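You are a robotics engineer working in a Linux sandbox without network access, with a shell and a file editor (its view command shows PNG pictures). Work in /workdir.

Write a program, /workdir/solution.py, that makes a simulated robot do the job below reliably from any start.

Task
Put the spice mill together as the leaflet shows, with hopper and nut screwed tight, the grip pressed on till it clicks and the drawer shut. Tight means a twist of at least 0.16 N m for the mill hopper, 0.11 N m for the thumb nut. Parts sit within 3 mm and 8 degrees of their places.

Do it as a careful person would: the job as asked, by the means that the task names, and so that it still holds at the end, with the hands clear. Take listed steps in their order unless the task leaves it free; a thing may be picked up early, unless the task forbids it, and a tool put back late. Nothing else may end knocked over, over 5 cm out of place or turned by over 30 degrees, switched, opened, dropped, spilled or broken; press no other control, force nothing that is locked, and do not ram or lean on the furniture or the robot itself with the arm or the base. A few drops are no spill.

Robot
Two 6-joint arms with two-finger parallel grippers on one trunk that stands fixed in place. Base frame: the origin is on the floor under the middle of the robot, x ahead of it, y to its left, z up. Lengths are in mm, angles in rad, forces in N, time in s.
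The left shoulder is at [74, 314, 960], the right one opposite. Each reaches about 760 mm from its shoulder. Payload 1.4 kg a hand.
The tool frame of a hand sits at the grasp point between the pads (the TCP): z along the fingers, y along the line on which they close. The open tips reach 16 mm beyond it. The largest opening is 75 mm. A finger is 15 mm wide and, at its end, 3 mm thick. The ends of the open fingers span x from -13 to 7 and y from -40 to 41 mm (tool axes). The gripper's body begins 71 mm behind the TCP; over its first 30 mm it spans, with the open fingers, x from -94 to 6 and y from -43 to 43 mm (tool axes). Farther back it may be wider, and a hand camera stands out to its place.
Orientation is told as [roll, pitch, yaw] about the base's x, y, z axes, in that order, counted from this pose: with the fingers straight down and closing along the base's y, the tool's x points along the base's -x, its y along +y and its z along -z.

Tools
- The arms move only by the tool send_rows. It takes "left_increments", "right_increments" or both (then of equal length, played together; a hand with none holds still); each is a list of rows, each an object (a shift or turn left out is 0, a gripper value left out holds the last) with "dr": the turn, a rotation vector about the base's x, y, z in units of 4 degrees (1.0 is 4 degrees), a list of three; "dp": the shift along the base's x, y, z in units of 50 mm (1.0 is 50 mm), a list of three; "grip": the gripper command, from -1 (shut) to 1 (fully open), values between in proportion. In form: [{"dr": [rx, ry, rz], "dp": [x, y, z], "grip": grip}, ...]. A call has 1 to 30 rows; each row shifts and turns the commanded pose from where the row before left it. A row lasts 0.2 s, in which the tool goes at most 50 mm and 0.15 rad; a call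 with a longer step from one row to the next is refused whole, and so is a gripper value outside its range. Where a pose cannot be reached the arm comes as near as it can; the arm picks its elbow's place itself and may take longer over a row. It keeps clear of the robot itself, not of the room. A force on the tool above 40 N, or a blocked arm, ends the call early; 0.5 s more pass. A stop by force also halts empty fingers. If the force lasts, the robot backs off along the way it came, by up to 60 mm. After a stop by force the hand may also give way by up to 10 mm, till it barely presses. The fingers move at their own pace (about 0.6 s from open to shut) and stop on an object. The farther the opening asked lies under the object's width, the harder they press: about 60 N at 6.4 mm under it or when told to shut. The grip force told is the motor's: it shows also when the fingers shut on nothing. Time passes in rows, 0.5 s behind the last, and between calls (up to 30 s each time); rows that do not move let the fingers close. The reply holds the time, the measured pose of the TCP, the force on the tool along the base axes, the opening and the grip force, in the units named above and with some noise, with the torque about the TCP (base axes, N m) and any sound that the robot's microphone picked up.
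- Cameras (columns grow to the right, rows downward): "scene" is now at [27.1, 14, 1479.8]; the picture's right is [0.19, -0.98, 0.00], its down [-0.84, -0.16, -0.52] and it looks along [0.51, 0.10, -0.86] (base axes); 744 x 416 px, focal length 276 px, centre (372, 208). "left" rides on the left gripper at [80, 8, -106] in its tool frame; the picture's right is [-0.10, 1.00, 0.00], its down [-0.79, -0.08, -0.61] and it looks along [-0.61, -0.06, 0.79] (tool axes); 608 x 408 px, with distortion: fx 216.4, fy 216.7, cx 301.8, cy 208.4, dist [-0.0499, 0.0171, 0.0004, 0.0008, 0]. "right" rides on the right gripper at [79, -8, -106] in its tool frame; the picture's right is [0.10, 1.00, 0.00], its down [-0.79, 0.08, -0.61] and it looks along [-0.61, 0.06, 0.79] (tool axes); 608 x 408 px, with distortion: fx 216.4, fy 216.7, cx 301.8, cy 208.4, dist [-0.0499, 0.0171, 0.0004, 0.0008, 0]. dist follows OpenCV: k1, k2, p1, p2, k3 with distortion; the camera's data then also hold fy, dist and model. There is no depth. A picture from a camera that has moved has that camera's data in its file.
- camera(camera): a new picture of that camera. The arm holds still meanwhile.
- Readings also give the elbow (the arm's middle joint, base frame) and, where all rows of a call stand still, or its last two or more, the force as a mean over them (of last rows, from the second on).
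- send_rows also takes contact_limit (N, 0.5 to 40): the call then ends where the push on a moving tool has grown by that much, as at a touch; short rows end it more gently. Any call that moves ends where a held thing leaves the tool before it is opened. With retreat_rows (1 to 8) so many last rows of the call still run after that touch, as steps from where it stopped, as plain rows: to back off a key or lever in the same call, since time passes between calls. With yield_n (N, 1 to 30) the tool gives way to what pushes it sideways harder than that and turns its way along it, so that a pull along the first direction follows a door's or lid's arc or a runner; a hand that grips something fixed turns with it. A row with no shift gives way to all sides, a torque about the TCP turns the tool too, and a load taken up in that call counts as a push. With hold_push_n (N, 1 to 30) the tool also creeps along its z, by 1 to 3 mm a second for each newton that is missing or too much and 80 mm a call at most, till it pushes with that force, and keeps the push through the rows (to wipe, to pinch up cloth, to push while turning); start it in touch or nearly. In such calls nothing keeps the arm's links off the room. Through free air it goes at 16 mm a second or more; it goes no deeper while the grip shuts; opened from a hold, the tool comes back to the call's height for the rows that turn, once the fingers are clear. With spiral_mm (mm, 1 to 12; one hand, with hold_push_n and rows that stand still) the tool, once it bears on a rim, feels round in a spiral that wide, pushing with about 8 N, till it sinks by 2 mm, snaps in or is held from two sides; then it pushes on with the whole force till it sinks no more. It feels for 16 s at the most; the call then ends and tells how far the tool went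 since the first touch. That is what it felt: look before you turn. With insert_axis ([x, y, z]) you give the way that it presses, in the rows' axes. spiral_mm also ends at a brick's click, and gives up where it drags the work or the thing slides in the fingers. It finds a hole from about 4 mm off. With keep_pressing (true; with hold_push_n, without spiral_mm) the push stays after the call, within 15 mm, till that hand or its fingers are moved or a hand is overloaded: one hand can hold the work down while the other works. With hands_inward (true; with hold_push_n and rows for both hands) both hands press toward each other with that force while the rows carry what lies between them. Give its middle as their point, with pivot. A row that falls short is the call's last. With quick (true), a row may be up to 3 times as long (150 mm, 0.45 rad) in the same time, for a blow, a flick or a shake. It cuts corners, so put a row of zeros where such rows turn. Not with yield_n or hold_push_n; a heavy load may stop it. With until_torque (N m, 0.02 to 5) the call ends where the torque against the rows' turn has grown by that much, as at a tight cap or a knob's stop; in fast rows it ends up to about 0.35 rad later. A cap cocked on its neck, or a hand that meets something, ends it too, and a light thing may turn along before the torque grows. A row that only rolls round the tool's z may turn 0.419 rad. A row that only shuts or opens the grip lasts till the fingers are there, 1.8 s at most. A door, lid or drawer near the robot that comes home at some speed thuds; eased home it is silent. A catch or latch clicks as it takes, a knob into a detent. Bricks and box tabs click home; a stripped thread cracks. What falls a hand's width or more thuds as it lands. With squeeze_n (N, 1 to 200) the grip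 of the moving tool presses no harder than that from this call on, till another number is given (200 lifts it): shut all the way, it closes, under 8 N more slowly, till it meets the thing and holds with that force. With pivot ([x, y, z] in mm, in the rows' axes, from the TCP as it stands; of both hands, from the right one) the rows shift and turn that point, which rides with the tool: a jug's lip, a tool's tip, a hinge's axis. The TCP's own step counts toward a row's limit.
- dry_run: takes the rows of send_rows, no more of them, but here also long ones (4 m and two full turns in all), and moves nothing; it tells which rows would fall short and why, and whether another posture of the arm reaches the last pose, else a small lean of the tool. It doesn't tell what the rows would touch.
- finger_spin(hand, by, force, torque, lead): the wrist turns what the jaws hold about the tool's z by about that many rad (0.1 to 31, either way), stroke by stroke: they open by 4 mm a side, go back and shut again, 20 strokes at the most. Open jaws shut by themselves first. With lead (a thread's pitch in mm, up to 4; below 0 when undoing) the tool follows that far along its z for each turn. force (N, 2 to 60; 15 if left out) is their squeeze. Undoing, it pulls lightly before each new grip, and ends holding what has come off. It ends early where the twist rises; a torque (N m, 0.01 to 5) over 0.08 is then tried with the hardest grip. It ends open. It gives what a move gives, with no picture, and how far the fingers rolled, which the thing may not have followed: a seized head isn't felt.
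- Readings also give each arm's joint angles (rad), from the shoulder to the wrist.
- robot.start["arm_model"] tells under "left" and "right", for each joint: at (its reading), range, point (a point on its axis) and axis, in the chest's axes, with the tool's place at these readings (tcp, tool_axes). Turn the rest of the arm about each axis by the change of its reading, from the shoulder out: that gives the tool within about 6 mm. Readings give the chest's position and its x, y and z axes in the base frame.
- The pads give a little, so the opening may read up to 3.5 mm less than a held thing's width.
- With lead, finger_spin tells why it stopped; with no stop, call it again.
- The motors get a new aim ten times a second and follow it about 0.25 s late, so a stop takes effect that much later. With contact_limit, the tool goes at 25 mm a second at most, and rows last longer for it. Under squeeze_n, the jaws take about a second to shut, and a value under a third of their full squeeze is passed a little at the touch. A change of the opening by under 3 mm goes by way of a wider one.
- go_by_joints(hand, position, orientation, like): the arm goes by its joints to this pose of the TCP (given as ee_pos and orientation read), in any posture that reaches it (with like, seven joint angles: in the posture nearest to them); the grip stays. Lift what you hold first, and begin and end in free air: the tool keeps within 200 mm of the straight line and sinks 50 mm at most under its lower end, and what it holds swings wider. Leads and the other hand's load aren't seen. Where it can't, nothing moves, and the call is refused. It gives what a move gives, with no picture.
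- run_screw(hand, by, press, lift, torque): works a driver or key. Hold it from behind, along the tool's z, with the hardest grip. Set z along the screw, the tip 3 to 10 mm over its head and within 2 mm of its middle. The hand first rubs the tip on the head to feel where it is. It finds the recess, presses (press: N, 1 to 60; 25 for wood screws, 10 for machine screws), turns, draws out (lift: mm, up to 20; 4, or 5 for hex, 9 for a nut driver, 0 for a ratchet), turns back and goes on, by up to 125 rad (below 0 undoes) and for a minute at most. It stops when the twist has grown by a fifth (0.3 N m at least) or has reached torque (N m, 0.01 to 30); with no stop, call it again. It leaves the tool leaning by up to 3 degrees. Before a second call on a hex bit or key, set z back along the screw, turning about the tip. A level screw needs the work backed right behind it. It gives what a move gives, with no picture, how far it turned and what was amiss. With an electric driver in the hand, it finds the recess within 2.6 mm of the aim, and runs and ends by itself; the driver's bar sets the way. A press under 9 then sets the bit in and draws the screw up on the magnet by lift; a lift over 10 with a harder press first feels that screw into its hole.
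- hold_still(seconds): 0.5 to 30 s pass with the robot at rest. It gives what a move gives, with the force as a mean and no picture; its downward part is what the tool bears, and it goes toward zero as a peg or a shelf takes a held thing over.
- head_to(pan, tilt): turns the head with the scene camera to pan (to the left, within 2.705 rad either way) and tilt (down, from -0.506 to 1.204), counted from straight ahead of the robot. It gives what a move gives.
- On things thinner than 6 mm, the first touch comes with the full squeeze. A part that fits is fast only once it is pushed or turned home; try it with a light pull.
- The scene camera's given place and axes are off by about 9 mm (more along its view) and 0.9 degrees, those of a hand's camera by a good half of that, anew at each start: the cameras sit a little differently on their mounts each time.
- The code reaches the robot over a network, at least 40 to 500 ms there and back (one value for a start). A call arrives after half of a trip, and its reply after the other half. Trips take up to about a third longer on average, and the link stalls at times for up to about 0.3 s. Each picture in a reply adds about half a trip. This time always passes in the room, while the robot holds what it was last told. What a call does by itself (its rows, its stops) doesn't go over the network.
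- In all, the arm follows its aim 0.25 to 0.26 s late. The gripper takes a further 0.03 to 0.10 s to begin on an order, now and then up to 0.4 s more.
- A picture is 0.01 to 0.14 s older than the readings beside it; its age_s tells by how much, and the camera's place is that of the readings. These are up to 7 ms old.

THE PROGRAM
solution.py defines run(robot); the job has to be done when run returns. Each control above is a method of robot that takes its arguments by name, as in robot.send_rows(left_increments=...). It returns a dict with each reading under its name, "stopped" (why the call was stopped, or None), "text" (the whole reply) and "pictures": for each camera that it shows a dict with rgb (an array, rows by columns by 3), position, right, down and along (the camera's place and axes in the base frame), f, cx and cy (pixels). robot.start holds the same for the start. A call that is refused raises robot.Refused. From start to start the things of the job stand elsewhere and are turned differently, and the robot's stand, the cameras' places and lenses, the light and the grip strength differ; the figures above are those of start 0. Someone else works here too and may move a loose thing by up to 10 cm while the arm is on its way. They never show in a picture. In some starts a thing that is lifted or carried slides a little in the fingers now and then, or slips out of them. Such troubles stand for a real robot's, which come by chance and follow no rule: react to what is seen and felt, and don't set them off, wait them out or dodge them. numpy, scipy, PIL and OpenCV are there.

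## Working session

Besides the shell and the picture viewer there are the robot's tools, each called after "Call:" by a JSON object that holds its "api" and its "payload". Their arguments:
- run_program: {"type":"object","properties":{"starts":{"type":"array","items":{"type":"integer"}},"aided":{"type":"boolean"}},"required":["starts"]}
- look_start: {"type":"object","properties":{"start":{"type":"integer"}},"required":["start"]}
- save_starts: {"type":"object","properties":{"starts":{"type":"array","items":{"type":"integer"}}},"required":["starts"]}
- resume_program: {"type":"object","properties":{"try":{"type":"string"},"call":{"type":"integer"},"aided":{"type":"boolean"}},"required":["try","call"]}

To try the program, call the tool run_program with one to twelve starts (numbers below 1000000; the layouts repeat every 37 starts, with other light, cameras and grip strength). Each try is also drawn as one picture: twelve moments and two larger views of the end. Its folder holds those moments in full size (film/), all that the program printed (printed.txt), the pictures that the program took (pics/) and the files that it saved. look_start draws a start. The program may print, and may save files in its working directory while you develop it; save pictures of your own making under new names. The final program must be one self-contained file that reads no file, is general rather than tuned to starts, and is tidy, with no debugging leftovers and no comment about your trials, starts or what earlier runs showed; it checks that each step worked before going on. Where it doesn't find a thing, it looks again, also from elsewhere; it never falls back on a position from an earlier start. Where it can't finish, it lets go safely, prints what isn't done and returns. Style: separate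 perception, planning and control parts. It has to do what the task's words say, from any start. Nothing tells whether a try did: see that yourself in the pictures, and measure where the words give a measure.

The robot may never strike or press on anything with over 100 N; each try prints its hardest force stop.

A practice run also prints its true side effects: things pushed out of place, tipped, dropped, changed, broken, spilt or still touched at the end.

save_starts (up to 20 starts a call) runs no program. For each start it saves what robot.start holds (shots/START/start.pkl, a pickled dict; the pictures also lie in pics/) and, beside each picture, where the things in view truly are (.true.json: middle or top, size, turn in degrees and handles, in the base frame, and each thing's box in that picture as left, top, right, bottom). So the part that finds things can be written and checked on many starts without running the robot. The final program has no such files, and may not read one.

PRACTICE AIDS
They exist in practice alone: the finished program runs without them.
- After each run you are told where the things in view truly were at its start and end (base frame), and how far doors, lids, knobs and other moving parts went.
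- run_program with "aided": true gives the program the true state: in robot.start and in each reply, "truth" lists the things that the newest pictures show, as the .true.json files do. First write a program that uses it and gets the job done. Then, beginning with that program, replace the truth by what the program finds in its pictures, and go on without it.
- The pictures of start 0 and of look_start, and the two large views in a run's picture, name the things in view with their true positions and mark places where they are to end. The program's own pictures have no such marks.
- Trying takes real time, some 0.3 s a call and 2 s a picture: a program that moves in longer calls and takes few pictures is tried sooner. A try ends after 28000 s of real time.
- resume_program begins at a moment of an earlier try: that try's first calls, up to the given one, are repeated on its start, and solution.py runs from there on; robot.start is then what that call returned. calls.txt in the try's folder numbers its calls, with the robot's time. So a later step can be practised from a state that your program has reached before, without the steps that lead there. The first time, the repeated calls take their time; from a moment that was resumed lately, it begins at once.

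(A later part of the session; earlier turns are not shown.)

Call:
{"api": "run_program", "payload": {"starts": [285,293,294,260,261,262,263,264,265,267,268,270], "aided": true}}

```text
start 285: the program ran to its end; ended at 994 s after 474 calls; force stops 0; side effects: none; picture: runs/036_start285/film.png
truly, at the start (base frame, mm): spice mill case middle [437.0, 137.0, 796.0], turned -89.0 degrees; spice drawer middle [294.0, -37.0, 774.0], turned -121.0 degrees; ring burr middle [489.0, 364.0, 764.0], turned -44.0 degrees; burr spindle middle [479.0, 298.0, 814.0], turned -89.0 degrees; hopper cover middle [401.0, 476.0, 757.0], turned -139.0 degrees; thrust collar middle [433.0, 327.0, 757.0], turned -37.0 degrees; mill crank middle [520.0, -114.0, 766.0], turned -141.0 degrees; mill hopper middle [341.0, 320.0, 777.0], turned 26.0 degrees; thumb nut middle [279.0, -209.0, 750.0], turned -25.0 degrees; crank grip middle [252.0, 180.0, 771.0], turned -172.0 degrees; pastry board middle [392.0, 137.0, 753.0], turned -89.0 degrees; mill leaflet middle [704.0, 147.0, 873.0], turned -89.0 degrees
truly, at the end (base frame, mm): spice mill case middle [438.0, 138.0, 796.0], turned -90.0 degrees; spice drawer middle [420.0, 138.0, 786.0], turned -90.0 degrees; hopper cover middle [443.0, 138.0, 885.0], turned 101.0 degrees; thrust collar middle [443.0, 138.0, 901.0], turned -43.0 degrees; mill crank middle [441.0, 103.0, 922.0], turned -93.0 degrees; mill hopper middle [443.0, 138.0, 854.0], turned -11.0 degrees; thumb nut middle [443.0, 138.0, 932.0], turned -49.0 degrees; crank grip middle [388.0, 161.0, 847.0], turned -173.0 degrees
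Trying again: injected drop of the grip.
Not finished: no way to bring the grip to the mill. Not done: grip.

start 293: the program ran to its end; ended at 870 s after 459 calls; force stops 0; side effects: none; picture: runs/036_start293/film.png
truly, at the start (base frame, mm): spice mill case middle [434.0, 66.0, 796.0], turned -90.0 degrees; spice drawer middle [345.0, -87.0, 774.0], turned -127.0 degrees; ring burr middle [356.0, 224.0, 764.0], turned -45.0 degrees; burr spindle middle [479.0, 226.0, 814.0], turned -90.0 degrees; hopper cover middle [260.0, 127.0, 762.0], turned 33.0 degrees; thrust collar middle [403.0, 283.0, 757.0], turned -172.0 degrees; mill crank middle [434.0, -272.0, 754.0], turned -172.0 degrees; mill hopper middle [473.0, 370.0, 777.0], turned -138.0 degrees; thumb nut middle [344.0, -289.0, 750.0], turned 134.0 degrees; crank grip middle [472.0, -204.0, 771.0], turned 177.0 degrees; pastry board middle [389.0, 66.0, 753.0], turned -90.0 degrees; mill leaflet middle [696.0, -3.0, 873.0], turned -88.0 degrees
truly, at the end (base frame, mm): spice mill case middle [435.0, 67.0, 796.0], turned -91.0 degrees; spice drawer middle [417.0, 68.0, 786.0], turned -91.0 degrees; hopper cover middle [440.0, 66.0, 885.0], turned 80.0 degrees; thrust collar middle [440.0, 66.0, 901.0], turned 164.0 degrees; mill crank middle [439.0, 30.0, 921.0], turned -91.0 degrees; mill hopper middle [440.0, 67.0, 854.0], turned -177.0 degrees; thumb nut middle [440.0, 65.0, 933.0], turned 62.0 degrees; crank grip middle [439.0, -5.0, 936.0], turned -111.0 degrees
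Trying again: the hopper slipped out of the fingers.
The spice mill is put together.

start 294: the program ran to its end; ended at 928 s after 422 calls; force stops 0; side effects: none; picture: runs/036_start294/film.png
truly, at the start (base frame, mm): spice mill case middle [435.0, 61.0, 796.0], turned -90.0 degrees; spice drawer middle [320.0, -86.0, 774.0], turned -160.0 degrees; ring burr middle [477.0, 397.0, 758.0], turned 53.0 degrees; burr spindle middle [481.0, 221.0, 814.0], turned -90.0 degrees; hopper cover middle [299.0, 138.0, 762.0], turned 57.0 degrees; thrust collar middle [568.0, 352.0, 754.0], turned 25.0 degrees; mill crank middle [509.0, -231.0, 766.0], turned -170.0 degrees; mill hopper middle [421.0, 332.0, 777.0], turned -90.0 degrees; thumb nut middle [289.0, -238.0, 762.0], turned 52.0 degrees; crank grip middle [389.0, -269.0, 759.0], turned -93.0 degrees; pastry board middle [390.0, 62.0, 753.0], turned -90.0 degrees
truly, at the end (base frame, mm): spice mill case middle [436.0, 61.0, 796.0], turned -90.0 degrees; spice drawer middle [418.0, 61.0, 786.0], turned -90.0 degrees; hopper cover middle [441.0, 61.0, 885.0], turned 41.0 degrees; thrust collar middle [440.0, 60.0, 901.0], turned 5.0 degrees; mill crank middle [440.0, 25.0, 921.0], turned -90.0 degrees; mill hopper middle [441.0, 61.0, 854.0], turned -127.0 degrees; thumb nut middle [441.0, 59.0, 933.0], turned -46.0 degrees; crank grip middle [440.0, -11.0, 936.0], turned -16.0 degrees
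The spice mill is put together.

start 260: the program ran to its end; ended at 1099 s after 493 calls; force stops 0; side effects: none; picture: runs/036_start260/film.png
truly, at the start (base frame, mm): spice mill case middle [469.0, 173.0, 796.0], turned -90.0 degrees; spice drawer middle [340.0, 23.0, 774.0], turned -90.0 degrees; ring burr middle [424.0, 320.0, 764.0], turned 58.0 degrees; burr spindle middle [514.0, 333.0, 814.0], turned -90.0 degrees; hopper cover middle [321.0, 482.0, 762.0], turned 175.0 degrees; thrust collar middle [361.0, 301.0, 757.0], turned -175.0 degrees; mill crank middle [507.0, -33.0, 766.0], turned -167.0 degrees; mill hopper middle [435.0, 429.0, 777.0], turned -70.0 degrees; thumb nut middle [346.0, 238.0, 762.0], turned -39.0 degrees; crank grip middle [310.0, -142.0, 771.0], turned 152.0 degrees; pastry board middle [424.0, 173.0, 753.0], turned -90.0 degrees
truly, at the end (base frame, mm): spice mill case middle [470.0, 173.0, 796.0], turned -90.0 degrees; spice drawer middle [452.0, 172.0, 786.0], turned -90.0 degrees; hopper cover middle [475.0, 172.0, 885.0], turned 96.0 degrees; thrust collar middle [474.0, 172.0, 901.0], turned 138.0 degrees; mill crank middle [474.0, 136.0, 922.0], turned -90.0 degrees; mill hopper middle [475.0, 173.0, 854.0], turned -107.0 degrees; thumb nut middle [475.0, 171.0, 933.0], turned -81.0 degrees; crank grip middle [474.0, 101.0, 937.0], turned -163.0 degrees
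Trying again: injected drop of the grip.
Trying again: a pose is out of reach.
The spice mill is put together.

start 261: the program ran to its end; ended at 1177 s after 598 calls; force stops 0; side effects: none; picture: runs/036_start261/film.png
truly, at the start (base frame, mm): spice mill case middle [511.0, -76.0, 796.0], turned -89.0 degrees; spice drawer middle [357.0, -409.0, 772.0], turned -40.0 degrees; ring burr middle [349.0, 216.0, 764.0], turned 104.0 degrees; burr spindle middle [554.0, 84.0, 814.0], turned -89.0 degrees; hopper cover middle [356.0, -29.0, 762.0], turned -137.0 degrees; thrust collar middle [471.0, 181.0, 757.0], turned 30.0 degrees; mill crank middle [576.0, -267.0, 766.0], turned 106.0 degrees; mill hopper middle [433.0, 104.0, 777.0], turned 144.0 degrees; thumb nut middle [343.0, -117.0, 762.0], turned -56.0 degrees; crank grip middle [464.0, -304.0, 771.0], turned -83.0 degrees; pastry board middle [466.0, -77.0, 753.0], turned -89.0 degrees
truly, at the end (base frame, mm): spice mill case middle [512.0, -76.0, 796.0], turned -89.0 degrees; spice drawer middle [494.0, -77.0, 786.0], turned -89.0 degrees; hopper cover middle [516.0, -77.0, 885.0], turned -148.0 degrees; thrust collar middle [516.0, -78.0, 901.0], turned -17.0 degrees; mill crank middle [518.0, -113.0, 921.0], turned -88.0 degrees; mill hopper middle [517.0, -76.0, 854.0], turned 121.0 degrees; thumb nut middle [517.0, -79.0, 933.0], turned 101.0 degrees; crank grip middle [519.0, -149.0, 936.0], turned -12.0 degrees
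Trying again: injected drop of the thumb nut.
Trying again: a pose is out of reach.
Trying again: a pose is out of reach.
The spice mill is put together.

start 262: the program ran to its end; ended at 1511 s after 841 calls; force stops 0; side effects: none; picture: runs/036_start262/film.png
truly, at the start (base frame, mm): spice mill case middle [399.0, 102.0, 796.0], turned -90.0 degrees; spice drawer middle [300.0, -2.0, 774.0], turned -133.0 degrees; ring burr middle [249.0, 407.0, 764.0], turned 163.0 degrees; burr spindle middle [444.0, 262.0, 814.0], turned -90.0 degrees; hopper cover middle [421.0, 350.0, 762.0], turned 121.0 degrees; thrust collar middle [245.0, 223.0, 757.0], turned 159.0 degrees; mill crank middle [429.0, -68.0, 766.0], turned 27.0 degrees; mill hopper middle [294.0, 352.0, 777.0], turned 48.0 degrees; thumb nut middle [390.0, -218.0, 762.0], turned -57.0 degrees; crank grip middle [243.0, -30.0, 771.0], turned 26.0 degrees; pastry board middle [354.0, 102.0, 753.0], turned -90.0 degrees; mill leaflet middle [658.0, 102.0, 873.0], turned -90.0 degrees
truly, at the end (base frame, mm): spice mill case middle [399.0, 102.0, 796.0], turned -90.0 degrees; spice drawer middle [381.0, 101.0, 786.0], turned -90.0 degrees; hopper cover middle [404.0, 102.0, 885.0], turned 87.0 degrees; thrust collar middle [404.0, 101.0, 901.0], turned 123.0 degrees; mill crank middle [401.0, 65.0, 919.0], turned -95.0 degrees; mill hopper middle [404.0, 102.0, 854.0], turned -29.0 degrees; thumb nut middle [390.0, -218.0, 762.0], turned -57.0 degrees; crank grip middle [310.0, -53.0, 771.0], turned 28.0 degrees
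Trying again: the thumb nut doesn't get to the mill.
Trying again: the thumb nut doesn't get to the mill.
Trying again: the thumb nut doesn't get to the mill.
Not finished: development limit: time. Not done: thumb nut, grip.

start 263: the program ran to its end; ended at 870 s after 460 calls; force stops 0; side effects: none; picture: runs/036_start263/film.png
truly, at the start (base frame, mm): spice mill case middle [469.0, 31.0, 796.0], turned -90.0 degrees; spice drawer middle [355.0, -150.0, 774.0], turned 74.0 degrees; ring burr middle [508.0, 340.0, 764.0], turned 40.0 degrees; burr spindle middle [514.0, 191.0, 814.0], turned -90.0 degrees; hopper cover middle [355.0, 175.0, 762.0], turned -13.0 degrees; thrust collar middle [508.0, 424.0, 746.0], turned 37.0 degrees; mill crank middle [571.0, -189.0, 766.0], turned 155.0 degrees; mill hopper middle [431.0, 238.0, 777.0], turned -107.0 degrees; thumb nut middle [462.0, -284.0, 762.0], turned 68.0 degrees; crank grip middle [467.0, -212.0, 771.0], turned 178.0 degrees; pastry board middle [424.0, 31.0, 753.0], turned -90.0 degrees
truly, at the end (base frame, mm): spice mill case middle [469.0, 31.0, 796.0], turned -90.0 degrees; spice drawer middle [452.0, 31.0, 786.0], turned -91.0 degrees; hopper cover middle [475.0, 30.0, 885.0], turned -15.0 degrees; thrust collar middle [474.0, 30.0, 901.0], turned -5.0 degrees; mill crank middle [474.0, -6.0, 921.0], turned -91.0 degrees; mill hopper middle [474.0, 31.0, 854.0], turned -129.0 degrees; thumb nut middle [475.0, 28.0, 933.0], turned -10.0 degrees; crank grip middle [474.0, -42.0, 936.0], turned -101.0 degrees
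The spice mill is put together.

start 264: the program ran to its end; ended at 1041 s after 486 calls; force stops 0; side effects: none; picture: runs/036_start264/film.png
truly, at the start (base frame, mm): spice mill case middle [511.0, 63.0, 796.0], turned -90.0 degrees; spice drawer middle [407.0, -132.0, 774.0], turned 38.0 degrees; ring burr middle [593.0, 373.0, 764.0], turned -164.0 degrees; burr spindle middle [556.0, 223.0, 814.0], turned -90.0 degrees; hopper cover middle [346.0, 176.0, 762.0], turned -34.0 degrees; thrust collar middle [452.0, 416.0, 746.0], turned 90.0 degrees; mill crank middle [544.0, -128.0, 766.0], turned -176.0 degrees; mill hopper middle [512.0, 303.0, 777.0], turned -65.0 degrees; thumb nut middle [531.0, -240.0, 762.0], turned -118.0 degrees; crank grip middle [360.0, -197.0, 771.0], turned -139.0 degrees
truly, at the end (base frame, mm): spice mill case middle [511.0, 63.0, 796.0], turned -90.0 degrees; spice drawer middle [494.0, 62.0, 786.0], turned -90.0 degrees; hopper cover middle [517.0, 62.0, 885.0], turned -29.0 degrees; thrust collar middle [517.0, 62.0, 901.0], turned 0.0 degrees; mill crank middle [513.0, 27.0, 922.0], turned -95.0 degrees; mill hopper middle [516.0, 63.0, 854.0], turned -90.0 degrees; thumb nut middle [517.0, 61.0, 933.0], turned 165.0 degrees; crank grip middle [510.0, -9.0, 937.0], turned -53.0 degrees
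Trying again: injected drop of the grip.
The spice mill is put together.

start 265: the program ran to its end; ended at 1513 s after 673 calls; force stops 0; side effects: none; picture: runs/036_start265/film.png
truly, at the start (base frame, mm): spice mill case middle [505.0, 66.0, 796.0], turned -90.0 degrees; spice drawer middle [375.0, -84.0, 774.0], turned -90.0 degrees; ring burr middle [337.0, 370.0, 764.0], turned 163.0 degrees; burr spindle middle [550.0, 226.0, 814.0], turned -90.0 degrees; hopper cover middle [385.0, 172.0, 762.0], turned 27.0 degrees; thrust collar middle [492.0, 396.0, 752.0], turned -45.0 degrees; mill crank middle [525.0, -127.0, 766.0], turned -161.0 degrees; mill hopper middle [448.0, 239.0, 777.0], turned 149.0 degrees; thumb nut middle [381.0, -276.0, 750.0], turned 51.0 degrees; crank grip middle [506.0, -221.0, 771.0], turned -141.0 degrees; pastry board middle [460.0, 66.0, 753.0], turned -90.0 degrees
truly, at the end (base frame, mm): spice mill case middle [505.0, 67.0, 796.0], turned -91.0 degrees; spice drawer middle [487.0, 67.0, 786.0], turned -91.0 degrees; burr spindle middle [510.0, 67.0, 877.0], turned -113.0 degrees; hopper cover middle [509.0, 67.0, 885.0], turned 12.0 degrees; thrust collar middle [509.0, 67.0, 901.0], turned -178.0 degrees; mill crank middle [594.0, -20.0, 762.0], turned -157.0 degrees; mill hopper middle [510.0, 67.0, 854.0], turned 125.0 degrees; thumb nut middle [381.0, -276.0, 750.0], turned 51.0 degrees; crank grip middle [553.0, -171.0, 771.0], turned 8.0 degrees
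Trying again: the crank is not on its seat.
Trying again: the crank doesn't get to the mill.
Trying again: the crank doesn't get to the mill.
Not finished: development limit: time. Not done: crank, thumb nut, grip.

start 267: the program ran to its end; ended at 933 s after 494 calls; force stops 0; side effects: none; picture: runs/036_start267/film.png
truly, at the start (base frame, mm): spice mill case middle [505.0, -4.0, 796.0], turned -90.0 degrees; spice drawer middle [576.0, -238.0, 774.0], turned 2.0 degrees; ring burr middle [337.0, 34.0, 764.0], turned 152.0 degrees; burr spindle middle [550.0, 156.0, 814.0], turned -90.0 degrees; hopper cover middle [534.0, 252.0, 762.0], turned 145.0 degrees; thrust collar middle [452.0, 135.0, 757.0], turned 90.0 degrees; mill crank middle [455.0, -361.0, 754.0], turned 44.0 degrees; mill hopper middle [451.0, 296.0, 777.0], turned -70.0 degrees; thumb nut middle [406.0, -109.0, 762.0], turned 122.0 degrees; crank grip middle [363.0, -136.0, 771.0], turned -124.0 degrees; pastry board middle [460.0, -4.0, 753.0], turned -90.0 degrees
truly, at the end (base frame, mm): spice mill case middle [505.0, -4.0, 796.0], turned -90.0 degrees; spice drawer middle [487.0, -4.0, 786.0], turned -90.0 degrees; hopper cover middle [510.0, -6.0, 885.0], turned 129.0 degrees; thrust collar middle [510.0, -6.0, 901.0], turned 83.0 degrees; mill crank middle [510.0, -41.0, 921.0], turned -89.0 degrees; mill hopper middle [510.0, -5.0, 854.0], turned -95.0 degrees; thumb nut middle [510.0, -7.0, 933.0], turned 28.0 degrees; crank grip middle [511.0, -77.0, 936.0], turned -109.0 degrees
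The spice mill is put together.

start 268: the program ran to its end; ended at 862 s after 410 calls; force stops 0; side effects: none; picture: runs/036_start268/film.png
truly, at the start (base frame, mm): spice mill case middle [365.0, -126.0, 796.0], turned 42.0 degrees; spice drawer middle [474.0, -322.0, 774.0], turned 61.0 degrees; ring burr middle [423.0, 328.0, 760.0], turned 81.0 degrees; burr spindle middle [479.0, 156.0, 814.0], turned -90.0 degrees; hopper cover middle [501.0, 235.0, 762.0], turned 54.0 degrees; thrust collar middle [359.0, 177.0, 757.0], turned -147.0 degrees; mill crank middle [339.0, -362.0, 761.0], turned 92.0 degrees; mill hopper middle [299.0, 50.0, 777.0], turned -77.0 degrees; thumb nut middle [261.0, -214.0, 762.0], turned -96.0 degrees; crank grip middle [497.0, -185.0, 771.0], turned -121.0 degrees; pastry board middle [389.0, -4.0, 753.0], turned -90.0 degrees; mill leaflet middle [695.0, -20.0, 873.0], turned -90.0 degrees
truly, at the end (base frame, mm): spice mill case middle [365.0, -126.0, 796.0], turned 42.0 degrees; spice drawer middle [377.0, -140.0, 786.0], turned 41.0 degrees; burr spindle middle [362.0, -121.0, 877.0], turned -146.0 degrees; hopper cover middle [362.0, -121.0, 885.0], turned 5.0 degrees; thrust collar middle [362.0, -121.0, 901.0], turned 165.0 degrees; mill crank middle [389.0, -98.0, 921.0], turned 41.0 degrees; mill hopper middle [362.0, -122.0, 854.0], turned -108.0 degrees; thumb nut middle [363.0, -120.0, 933.0], turned 104.0 degrees; crank grip middle [415.0, -74.0, 937.0], turned -149.0 degrees
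The spice mill is put together.

start 270: the program ran to its end; ended at 924 s after 453 calls; force stops 0; side effects: none; picture: runs/036_start270/film.png
truly, at the start (base frame, mm): spice mill case middle [417.0, 16.0, 796.0], turned 61.0 degrees; spice drawer middle [540.0, -194.0, 773.0], turned 148.0 degrees; ring burr middle [530.0, 363.0, 764.0], turned -113.0 degrees; burr spindle middle [548.0, 294.0, 814.0], turned -90.0 degrees; hopper cover middle [428.0, 240.0, 762.0], turned 163.0 degrees; thrust collar middle [360.0, 127.0, 757.0], turned 149.0 degrees; mill crank middle [625.0, -98.0, 766.0], turned -67.0 degrees; mill hopper middle [403.0, 449.0, 777.0], turned 138.0 degrees; thumb nut middle [401.0, -149.0, 762.0], turned 22.0 degrees; crank grip middle [318.0, -120.0, 771.0], turned 150.0 degrees; pastry board middle [458.0, 134.0, 753.0], turned -90.0 degrees
truly, at the end (base frame, mm): spice mill case middle [417.0, 17.0, 796.0], turned 61.0 degrees; spice drawer middle [432.0, 7.0, 786.0], turned 61.0 degrees; burr spindle middle [412.0, 20.0, 877.0], turned -127.0 degrees; hopper cover middle [412.0, 20.0, 885.0], turned 139.0 degrees; thrust collar middle [412.0, 20.0, 901.0], turned 153.0 degrees; mill crank middle [429.0, 52.0, 921.0], turned 62.0 degrees; mill hopper middle [412.0, 19.0, 854.0], turned 71.0 degrees; thumb nut middle [413.0, 21.0, 933.0], turned -74.0 degrees; crank grip middle [446.0, 83.0, 936.0], turned 118.0 degrees
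The spice mill is put together.
```

```bash
cd /workdir; echo == 262; grep -v '^[23]' runs/036_start262/log.txt | grep -A22 "MOVE thumb" | head -34 | cut -c3-200; echo == 265;  grep -v '^[23]' runs/036_start265/log.txt | grep -A50 "MOVE crank" | head -60 | cut -c3-200
```

```text
== 262
 494s c248 #44 MOVE thumb nut left mount hold (0, 0, 10) pitch 45>45 gap 41 cost 2.1 to [414. 102. 922.]
 504s c252 #45 close thumb nut 0.61 (0.58) at [ 405. -230.  764.] tilt 0 |true err [  5.7 -12.5   1.5] tilt 0
 504s c252 #45 RIVAL thumb nut 0.70 (0.67) at [ 418. -243.  764.] tilt 0 |true err [ 18.9 -25.    1.7] tilt 0
 512s c255 #46 GONE thumb nut
 517s c258 #47 find thumb nut 0.79 (0.78) at [ 404. -218.  752.] tilt 0 |true err [ 4.9  0.3 -9.9] tilt 0
 517s c258 #47 MOVE grip left ASIDE hold (0, 0, 29) pitch 30>30 gap 46 cost 3.1 to [273. -19. 752.]
 531s c262 #48 close grip 0.82 (0.75) at [251. -39. 774.] tilt 0 |true err [-1.7 -9.1  2.6] tilt 0
 536s c266 #48 picked gap 26.2 miss [ 0.8  0.  -0.1]
 538s c269 #49 held 0.81 [ 1.3 -0.1  1. ] [-0.1 -0.6  0. ]; wide 0.81 [ 2.2 -0.2  0.6] [ 0.  -0.6 -0. ] |true err [ 0.2 -7.1  3.1] tilt 0 own tilt 0.9
 550s c276 #50 MOVE grip left ASIDE hold (0, 0, 29) pitch 30>30 gap 46 cost 3.1 to [273. -19. 752.]
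 562s c280 #51 close grip 0.00 (0.07) at [274. -20. 771.] tilt 0 |true err [-80.3   0.4  -0.5] tilt 0
 575s c285 #53 find grip 0.81 (0.73) at [372. -20. 772.] tilt 0 |true err [1.5 0.7 0.8] tilt 0
 575s c285 #53 MOVE grip right ASIDE hold (0, 0, 29) pitch 30>30 gap 46 cost 3.2 to [363. -18. 752.]
 582s c289 #54 close grip 0.79 (0.73) at [372. -21. 773.] tilt 0 |true err [ 1.  -0.4  1.5] tilt 0
 588s c293 #54 picked gap 26.2 miss [-0.4  0.6  0.5]
 591s c297 #55 held 0.73 [0.4 0.3 0.3] [ 0.2 -0.3 -0. ]; wide 0.74 [0.5 0.3 0.3] [ 0.3 -0.3  2.2] |true err [-0.1  0.4  2. ] tilt 1 own tilt 0.9
 602s c304 #56 MOVE grip right ASIDE hold (0, 0, 29) pitch 30>30 gap 46 cost 3.1 to [363. -18. 752.]
 613s c308 #57 close grip 0.78 (0.74) at [366. -16. 773.] tilt 0 |true err [-0.7 -0.6  1.9] tilt 0
 620s c312 #57 picked gap 26.6 miss [ 0.4 -0.3 -0.5]
 622s c315 #58 held 0.71 [-0.1  0.1  1. ] [ 0.4 -0.3  0. ]; wide 0.71 [-0.1  0.2  1. ] [ 0.5 -0.4 -2.2] |true err [-0.9 -0.9  2.7] tilt 0 own tilt 0.8
 634s c322 #59 MOVE grip right ASIDE hold (0, 0, 29) pitch 30>30 gap 46 cost 3.1 to [363. -18. 752.]
 644s c326 #60 close grip 0.80 (0.75) at [366. -16. 772.] tilt 0 |true err [-0.3  0.2  1.5] tilt 0
 650s c331 #60 picked gap 26.2 miss [-0.3 -0.1  0.9]
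== 265
 504s c217 #39 MOVE crank right mount hold (24, 0, 8) pitch 45>45 gap 29 cost 3.1 to [511.  68. 908.]
 513s c220 #40 close crank 0.66 (0.80) at [ 522. -127.  766.] tilt 0 |true err [-7.8 -1.9 -0.1] tilt 0 dyaw -1.2
 521s c224 #40 picked gap 10.8 miss [0.6 0.4 0.2]
 530s c229 #41 held 0.60 [-1.4  0.3 -0.8] [ 0.   0.3 -0.5]; wide 0.60 [-1.3  0.2 -0.8] [ 0.1  0.3 -0.7] |true err [1.7 0.6 3.1] tilt 1 dyaw -1.6 own tilt 0.7
 530s c229 #41 mill 0.75 [2.1 1.8 2.2] [-0.15  0.04 -0.12]
 535s c232 #41   lower (0, 0): 24.7 F [2.5, 1.3, 2.9]
 535s c233 #42 held 0.59 [ 0.6 -0.3 -0.1] [-0.   0.4  0.2]; wide 0.60 [ 0.5 -0.2 -0.4] [-0.1  0.9  0.4] |true err [ 2.  -0.9  1.3] tilt 1 dyaw -1.7 own tilt 1.2
 535s c233 #42 mill 0.75 [2.1 1.2 1.3] [-0.16  0.07 -0.25]
 535s c233 #42   seen at [ 2.4  4.6 25.3]
 542s c237 #42   lower (0, 0): 25.4 F [3.4, 2.2, 2.6]
 542s c238 #43 held 0.59 [-0.3 -0.1 -0.2] [-0.1 -0.3  0. ]; wide 0.59 [-0.1 -0.1 -0.4] [-0.1 -0.1  0. ] |true err [ 2.6 -2.6  1.2] tilt 1 dyaw -1.0 own tilt 1.1
 542s c238 #43 mill 0.75 [ 3.3 -0.5  0.9] [-0.14  0.06 -0.51]
 542s c238 #43   seen at [ 0.9  3.6 25.7]
 550s c243 #43   lower (-2.2, 0): 11.8 F [1.2, -0.5, 6.2]
 552s c244 #43   square 0.14: 34.4
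 557s c245 #43   square -0.90: 7.0
 560s c246 #43   square 0.00: 3.4
 564s c250 #44 mill 0.73 [ 1.2 -1.4  1.4] [-0.1  -0.23 -0.56]
 564s c250 #44 VERIFY crank 0.19 off [ 0.2 -3.4 10.6] tilt 5.7 |true foot -1.0 (seat 156.3) tilt 90
 564s c250 #44 crank seen 0.15 (0.38) turn 8.8 pin [ 68.9  10.5 149.5] |true -66
 571s c253 #45 mill 0.76 [ 0.2 -0.4  2. ] [-0.21  0.1  -0.62]
 571s c253 #45 VERIFY crank 0.11 off [-0.  -0.6  3.6] tilt 9.1 |true foot -1.0 (seat 156.3) tilt 90
 571s c253 #45 SETBACK the crank is not on its seat
 585s c258 #47 mill 0.77 [-0.1  0.1  0.8] [0.03 0.01 0.05]
 585s c258 #47 on mill? crank 0.11 [-1.3 -1.   6.5]
 589s c260 #48 find crank 0.57 (0.76) at [597. -20. 763.] tilt 89 |true err [ 0.6 -3.   1. ] tilt 90 dyaw 0.5
 589s c260 #48 MOVE grip right ASIDE hold (0, 0, 29) pitch 30>30 gap 46 cost 3.1 to [ 504. -212.  752.]
 607s c264 #49 close grip 0.85 (0.77) at [ 502. -222.  771.] tilt 0 |true err [-9.6 -2.4  0.1] tilt 0
 614s c268 #49 picked gap 26.2 miss [-0.1  0.3  0. ]
 618s c271 #50 held 0.84 [ 0.7  0.3 -0.2] [-0.1  0.5 -0. ]; wide 0.84 [ 0.6  0.3 -0.2] [-0.2  0.6 -2.3] |true err [-7.6 -0.8 -1.2] tilt 0 own tilt 0.3
 630s c277 #51 MOVE grip right ASIDE hold (0, 0, 29) pitch 30>30 gap 46 cost 3.0 to [ 504. -212.  752.]
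 644s c280 #52 close grip 0.05 (0.13) at [ 503. -212.  771.] tilt 0 |true err [-71.4 -20.6   0.4] tilt 0
 644s c280 #52 RIVAL grip 0.86 (0.80) at [ 566. -194.  770.] tilt 0 |true err [-8.5 -2.7 -0.6] tilt 0
 649s c282 #53 MOVE grip right ASIDE hold (0, 0, 29) pitch 30>30 gap 46 cost 3.1 to [ 549. -212.  752.]
 663s c284 #54 close grip 0.83 (0.74) at [ 566. -195.  770.] tilt 0 |true err [-8.6 -3.2 -0.7] tilt 0
 671s c289 #54 picked gap 26.2 miss [ 1.5 -2.4  0.1]
 674s c292 #55 held 0.85 [-0.9  0.6 -1.3] [ 0.1  0.7 -0. ]; wide 0.85 [-0.2  0.8 -1.7] [-0.3  1.1  0.2] |true err [-7.2 -4.9 -0.7] tilt 1 own tilt 1.2
 686s c298 #56 MOVE grip right ASIDE hold (0, 0, 29) pitch 30>30 gap 46 cost 3.0 to [ 549. -212.  752.]
 698s c301 #57 close grip 0.84 (0.75) at [ 549. -212.  771.] tilt 0 |true err [-8.8 -3.  -0.3] tilt 0
 706s c305 #57 picked gap 26.5 miss [-0.3 -0.  -0.3]
 709s c308 #58 held 0.83 [ 0.   0.7 -0.3] [ 0.1  0.3 -0. ]; wide 0.84 [ 0.2  0.6 -0.4] [0.8 0.5 0. ] |true err [-7.5 -4.7 -0.7] tilt 0 own tilt 0.1
 721s c314 #59 MOVE grip right ASIDE hold (0, 0, 29) pitch 30>30 gap 46 cost 3.0 to [ 549. -212.  752.]
 736s c317 #60 close grip 0.85 (0.76) at [ 549. -210.  771.] tilt 0 |true err [-9.4 -3.4 -0.4] tilt 0
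 744s c321 #60 picked gap 26.5 miss [ 0.1 -0.6 -0.2]
 747s c324 #61 held 0.83 [0.4 0.2 0.6] [-0.3  0.1 -0. ]; wide 0.84 [0.9 0.3 0.3] [-0.6  0.4 -0. ] |true err [-7.4 -4.5 -1.6] tilt 1 own tilt 0.6
 759s c330 #62 MOVE grip right ASIDE hold (0, 0, 29) pitch 30>30 gap 46 cost 3.0 to [ 549. -212.  752.]
 770s c333 #63 close grip 0.84 (0.76) at [ 549. -210.  771.] tilt 0 |true err [-8.3 -3.1 -0.3] tilt 0
 781s c339 #63 picked gap 26.5 miss [ 0.   0.1 -0.3]
 784s c342 #64 held 0.83 [0.7 0.9 0.9] [ 0.4  0.4 -0. ]; wide 0.84 [1.6 1.1 0.3] [0.1 0.8 0. ] |true err [-7.9 -4.6 -1.6] tilt 1 own tilt 0.5
 795s c348 #65 MOVE grip right ASIDE hold (0, 0, 29) pitch 30>30 gap 46 cost 3.0 to [ 549. -212.  752.]
 808s c351 #66 close grip 0.83 (0.74) at [ 549. -211.  771.] tilt 0 |true err [-9.3 -2.9 -0.4] tilt 0
```

```bash
cd /workdir; ls; wc -l src/*.py; cat dev/spy.py
```

```text
build.py
dev
k0.py
mont.py
pics
runs
shots
solution.py
src
start0
tab.py
tab2.py
v
   301 src/p1_math.py
   247 src/p2_models.py
   539 src/p3_perception.py
   467 src/p4_planning.py
   324 src/p5_control.py
   923 src/p6_job.py
  2801 total
"""development logging only"""
import numpy as np,pickle,time,cv2
G=None;job=None;truth={};n=0;now=0;calls=0;last=None;LOG=[]
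np.set_printoptions(precision=2,suppress=True,linewidth=200)
NM={'drawer':'spice drawer','ring burr':'ring burr','spindle':'burr spindle','hopper':'mill hopper','cover':'hopper cover','collar':'thrust collar','crank':'mill crank','thumb nut':'thumb nut','grip':'crank grip'}
def log(t,level=1):
    s='%4.0fs c%d #%d %s'%(now,calls,n-1,t)
    open('log.txt','a').write('%d %s\n'%(level,s))
def note(r):
    for t in r.get('truth') or []: truth[t['name']]=dict(t,pic=n)
def reply(body,r):
    global now,calls
    now=r['time'];calls+=1
    if r['stopped'] and 'torque' not in r['stopped'] or r.get('heard'): log('STOP %s heard %s'%(r['stopped'],r.get('heard')))
    with open('calls.pkl','ab') as f: pickle.dump(dict(t=now,c=calls,**{h:dict(cmd=a.command,pose=a.read_pose,F=a.reading('ft_force'),M=a.reading('torque'),gap=a.gap,part=a.part and a.part.name) for h,a in body.arms.items()}),f)
    if now>LIMIT: abort('time')
LIMIT=1500;SETBACKS=6;aborted=False;setbacks=0
def abort(why):
    global aborted
    if not aborted: aborted=True;log('ABORT '+why);raise G['Impasse']('development limit: '+why)
def setback(s):
    global setbacks
    setbacks+=1;log('SETBACK %s'%s)
    if setbacks>=SETBACKS: abort('setbacks')
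def picture(body,cam,r):
    global n,last,calls
    note(r);n+=1;calls+=1;last=r['pictures'][cam]
def view(body,cam,v):
    W=job.world
    d=dict(pic=last,cam=cam,frame=v.frame,balls=v.balls,white=v.white,gap=body.arms[cam].gap if cam!='scene' else None,truth=dict(truth),
      board=W.board,case=W.case,table=None,turn=W.crank_turn,loose={p.name:(f.frame,f.floor,f.play) for p,f in W.loose.items()},mounted={p.name:f for p,f in W.mounted.items()},
      arms={h:dict(pose=a.pose,mount=a.kin.mount,errors=a.kin.errors,given=a.kin.given_mount,base=a.kin.given_base,part=a.part and a.part.name,grasp=a.grasp,gap=a.gap) for h,a in body.arms.items()})
    pickle.dump(d,open('view_%03d.pkl'%(n-1),'wb'))
def tw(W):
    T=truth.get('spice mill case')
    if T is None: return None
    return W.case@G['inv'](G['pose'](np.r_[T['centre'][:2],752],G['about'](2,np.radians(T['yaw'])))@G['pose']([0,5,0]))
def versus(W,p,F):
    t=truth.get(NM[p.name]);M=tw(W)
    if t is None or M is None: return ''
    e=G['apply'](F,p.shape.middle)-G['apply'](M,t['centre'])
    y='' if p.is_round else ' dyaw %.1f'%G['wrap'](np.degrees(G['heading'](F[:3,0])-G['heading'](M[:3,0]))-t['yaw'],360)
    return ' |true%s err %s tilt %s%s'%('' if t['pic']==n-1 else '(old)',e.round(1),t['tilt'],y)
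def tilt(F): return np.degrees(np.arccos(np.clip(F[2,2],-1,1)))
def calibrated(body,W,mis):
    T=truth.get('spice mill case');log('calibrated max misfit %.1f mean %.1f case %s'%(mis.max(),mis.mean(),W.case[:3,3].round(1))+(' err %s'%(G['apply'](W.case,G['CASE'].middle)-T['centre']).round(1) if T else ''))
def found(W,p,f,tag):
    if f.frame is None: log('%s %s NONE'%(tag,p.name));return
    log('%s %s %.2f (%.2f) at %s tilt %.0f'%(tag,p.name,f.score,f.support,G['apply'](f.frame,p.shape.middle).round(),tilt(f.frame))+versus(W,p,f.frame))
def move(m):
    T=m.start@m.grasp.frame
    log('MOVE %s %s %s hold %s pitch %.0f>%.0f gap %.0f cost %.1f to %s'%(m.part.name,m.arm,'mount' if m.mounts else 'ASIDE',m.grasp.hold.point,np.degrees(np.arctan2(-T[2,0],-T[2,2])),np.degrees(m.grasp.pitch),m.grasp.gap,m.cost,m.end[:3,3].round()))
def picked(W,a,miss): log('picked gap %.1f miss %s'%(a.gap,miss.round(1)))
def rel(a,A,B,p):
    c=a.pose[:3,1];h=G['unit'](np.cross(c,[0,0,1]));X=np.array([h,c,np.cross(h,c)]);s=G['step_between'](A,B,G['apply'](A,p.shape.middle))
    return '%s %s'%((X@s[:3]).round(1),np.degrees(X@s[3:]).round(1))
def held(W,a,E,f,s):
    p=a.part;log('held %.2f %s; wide %.2f %s'%(f.score,rel(a,E,f.frame,p),s.score,rel(a,E,s.frame,p))+versus(W,p,f.frame)+' own tilt %.1f'%tilt(f.frame))
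def mill(W,a,f):
    s=G['step_between'](W.case,f.frame,G['apply'](W.case,[0,0,130]));log('mill %.2f %s %s'%(f.support,s[:3].round(1),np.degrees(s[3:]).round(2)))
def verified(W,p,f,off,t):
    T=truth.get(NM[p.name]);s=''
    if T: s=' |true foot %.1f (seat %.1f) tilt %s'%(T['foot_top_z'][0]-752,p.seat[2,3],T['tilt'])
    log('VERIFY %s %.2f off %s tilt %.1f'%(p.name,f.score,off.round(1),np.degrees(t))+s)
def crank(W,case,f):
    F=G['inv'](case)@f.frame;T=truth.get('mill crank');C=truth.get('spice mill case')
    log('crank seen %.2f (%.2f) turn %.1f pin %s'%(f.score,f.support,np.degrees(G['heading'](F[:3,0])),G['apply'](F,[70,0,0]).round(1))+(' |true %.0f'%G['wrap'](T['yaw']-C['yaw'],360) if T and C else ''))
def end(j): import resource;log('END cpu %.0f rss %.0f'%(time.process_time(),resource.getrusage(resource.RUSAGE_SELF).ru_maxrss/1e3))
FAULTS=['thumb nut','grip','collar','thumb nut','grip',None,None,None];injected=False;dice=None
def fault(j,arm,end):
    global injected,dice,victim
    if dice is None: dice=np.random.default_rng();victim=FAULTS[dice.integers(len(FAULTS))]
    if injected or arm.part.name!=victim: return
    injected=True;c=j.world.case[:3,3];T=end.copy()
    T[:2,3]=(c+G['unit']((arm.pose[:3,3]-c)*[1,1,0])*dice.uniform(25,60))[:2];T[2,3]=max(T[2,3]+arm.part.entry+30,752+225)
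    j.carry(arm,T);arm.send([arm.grip_row(60)]);log('INJECTED DROP at %s'%(T[:3,3]-c).round())
    arm.part,arm.sag=None,arm.bare_sag
    raise G['Setback']('injected drop of the '+victim)
```

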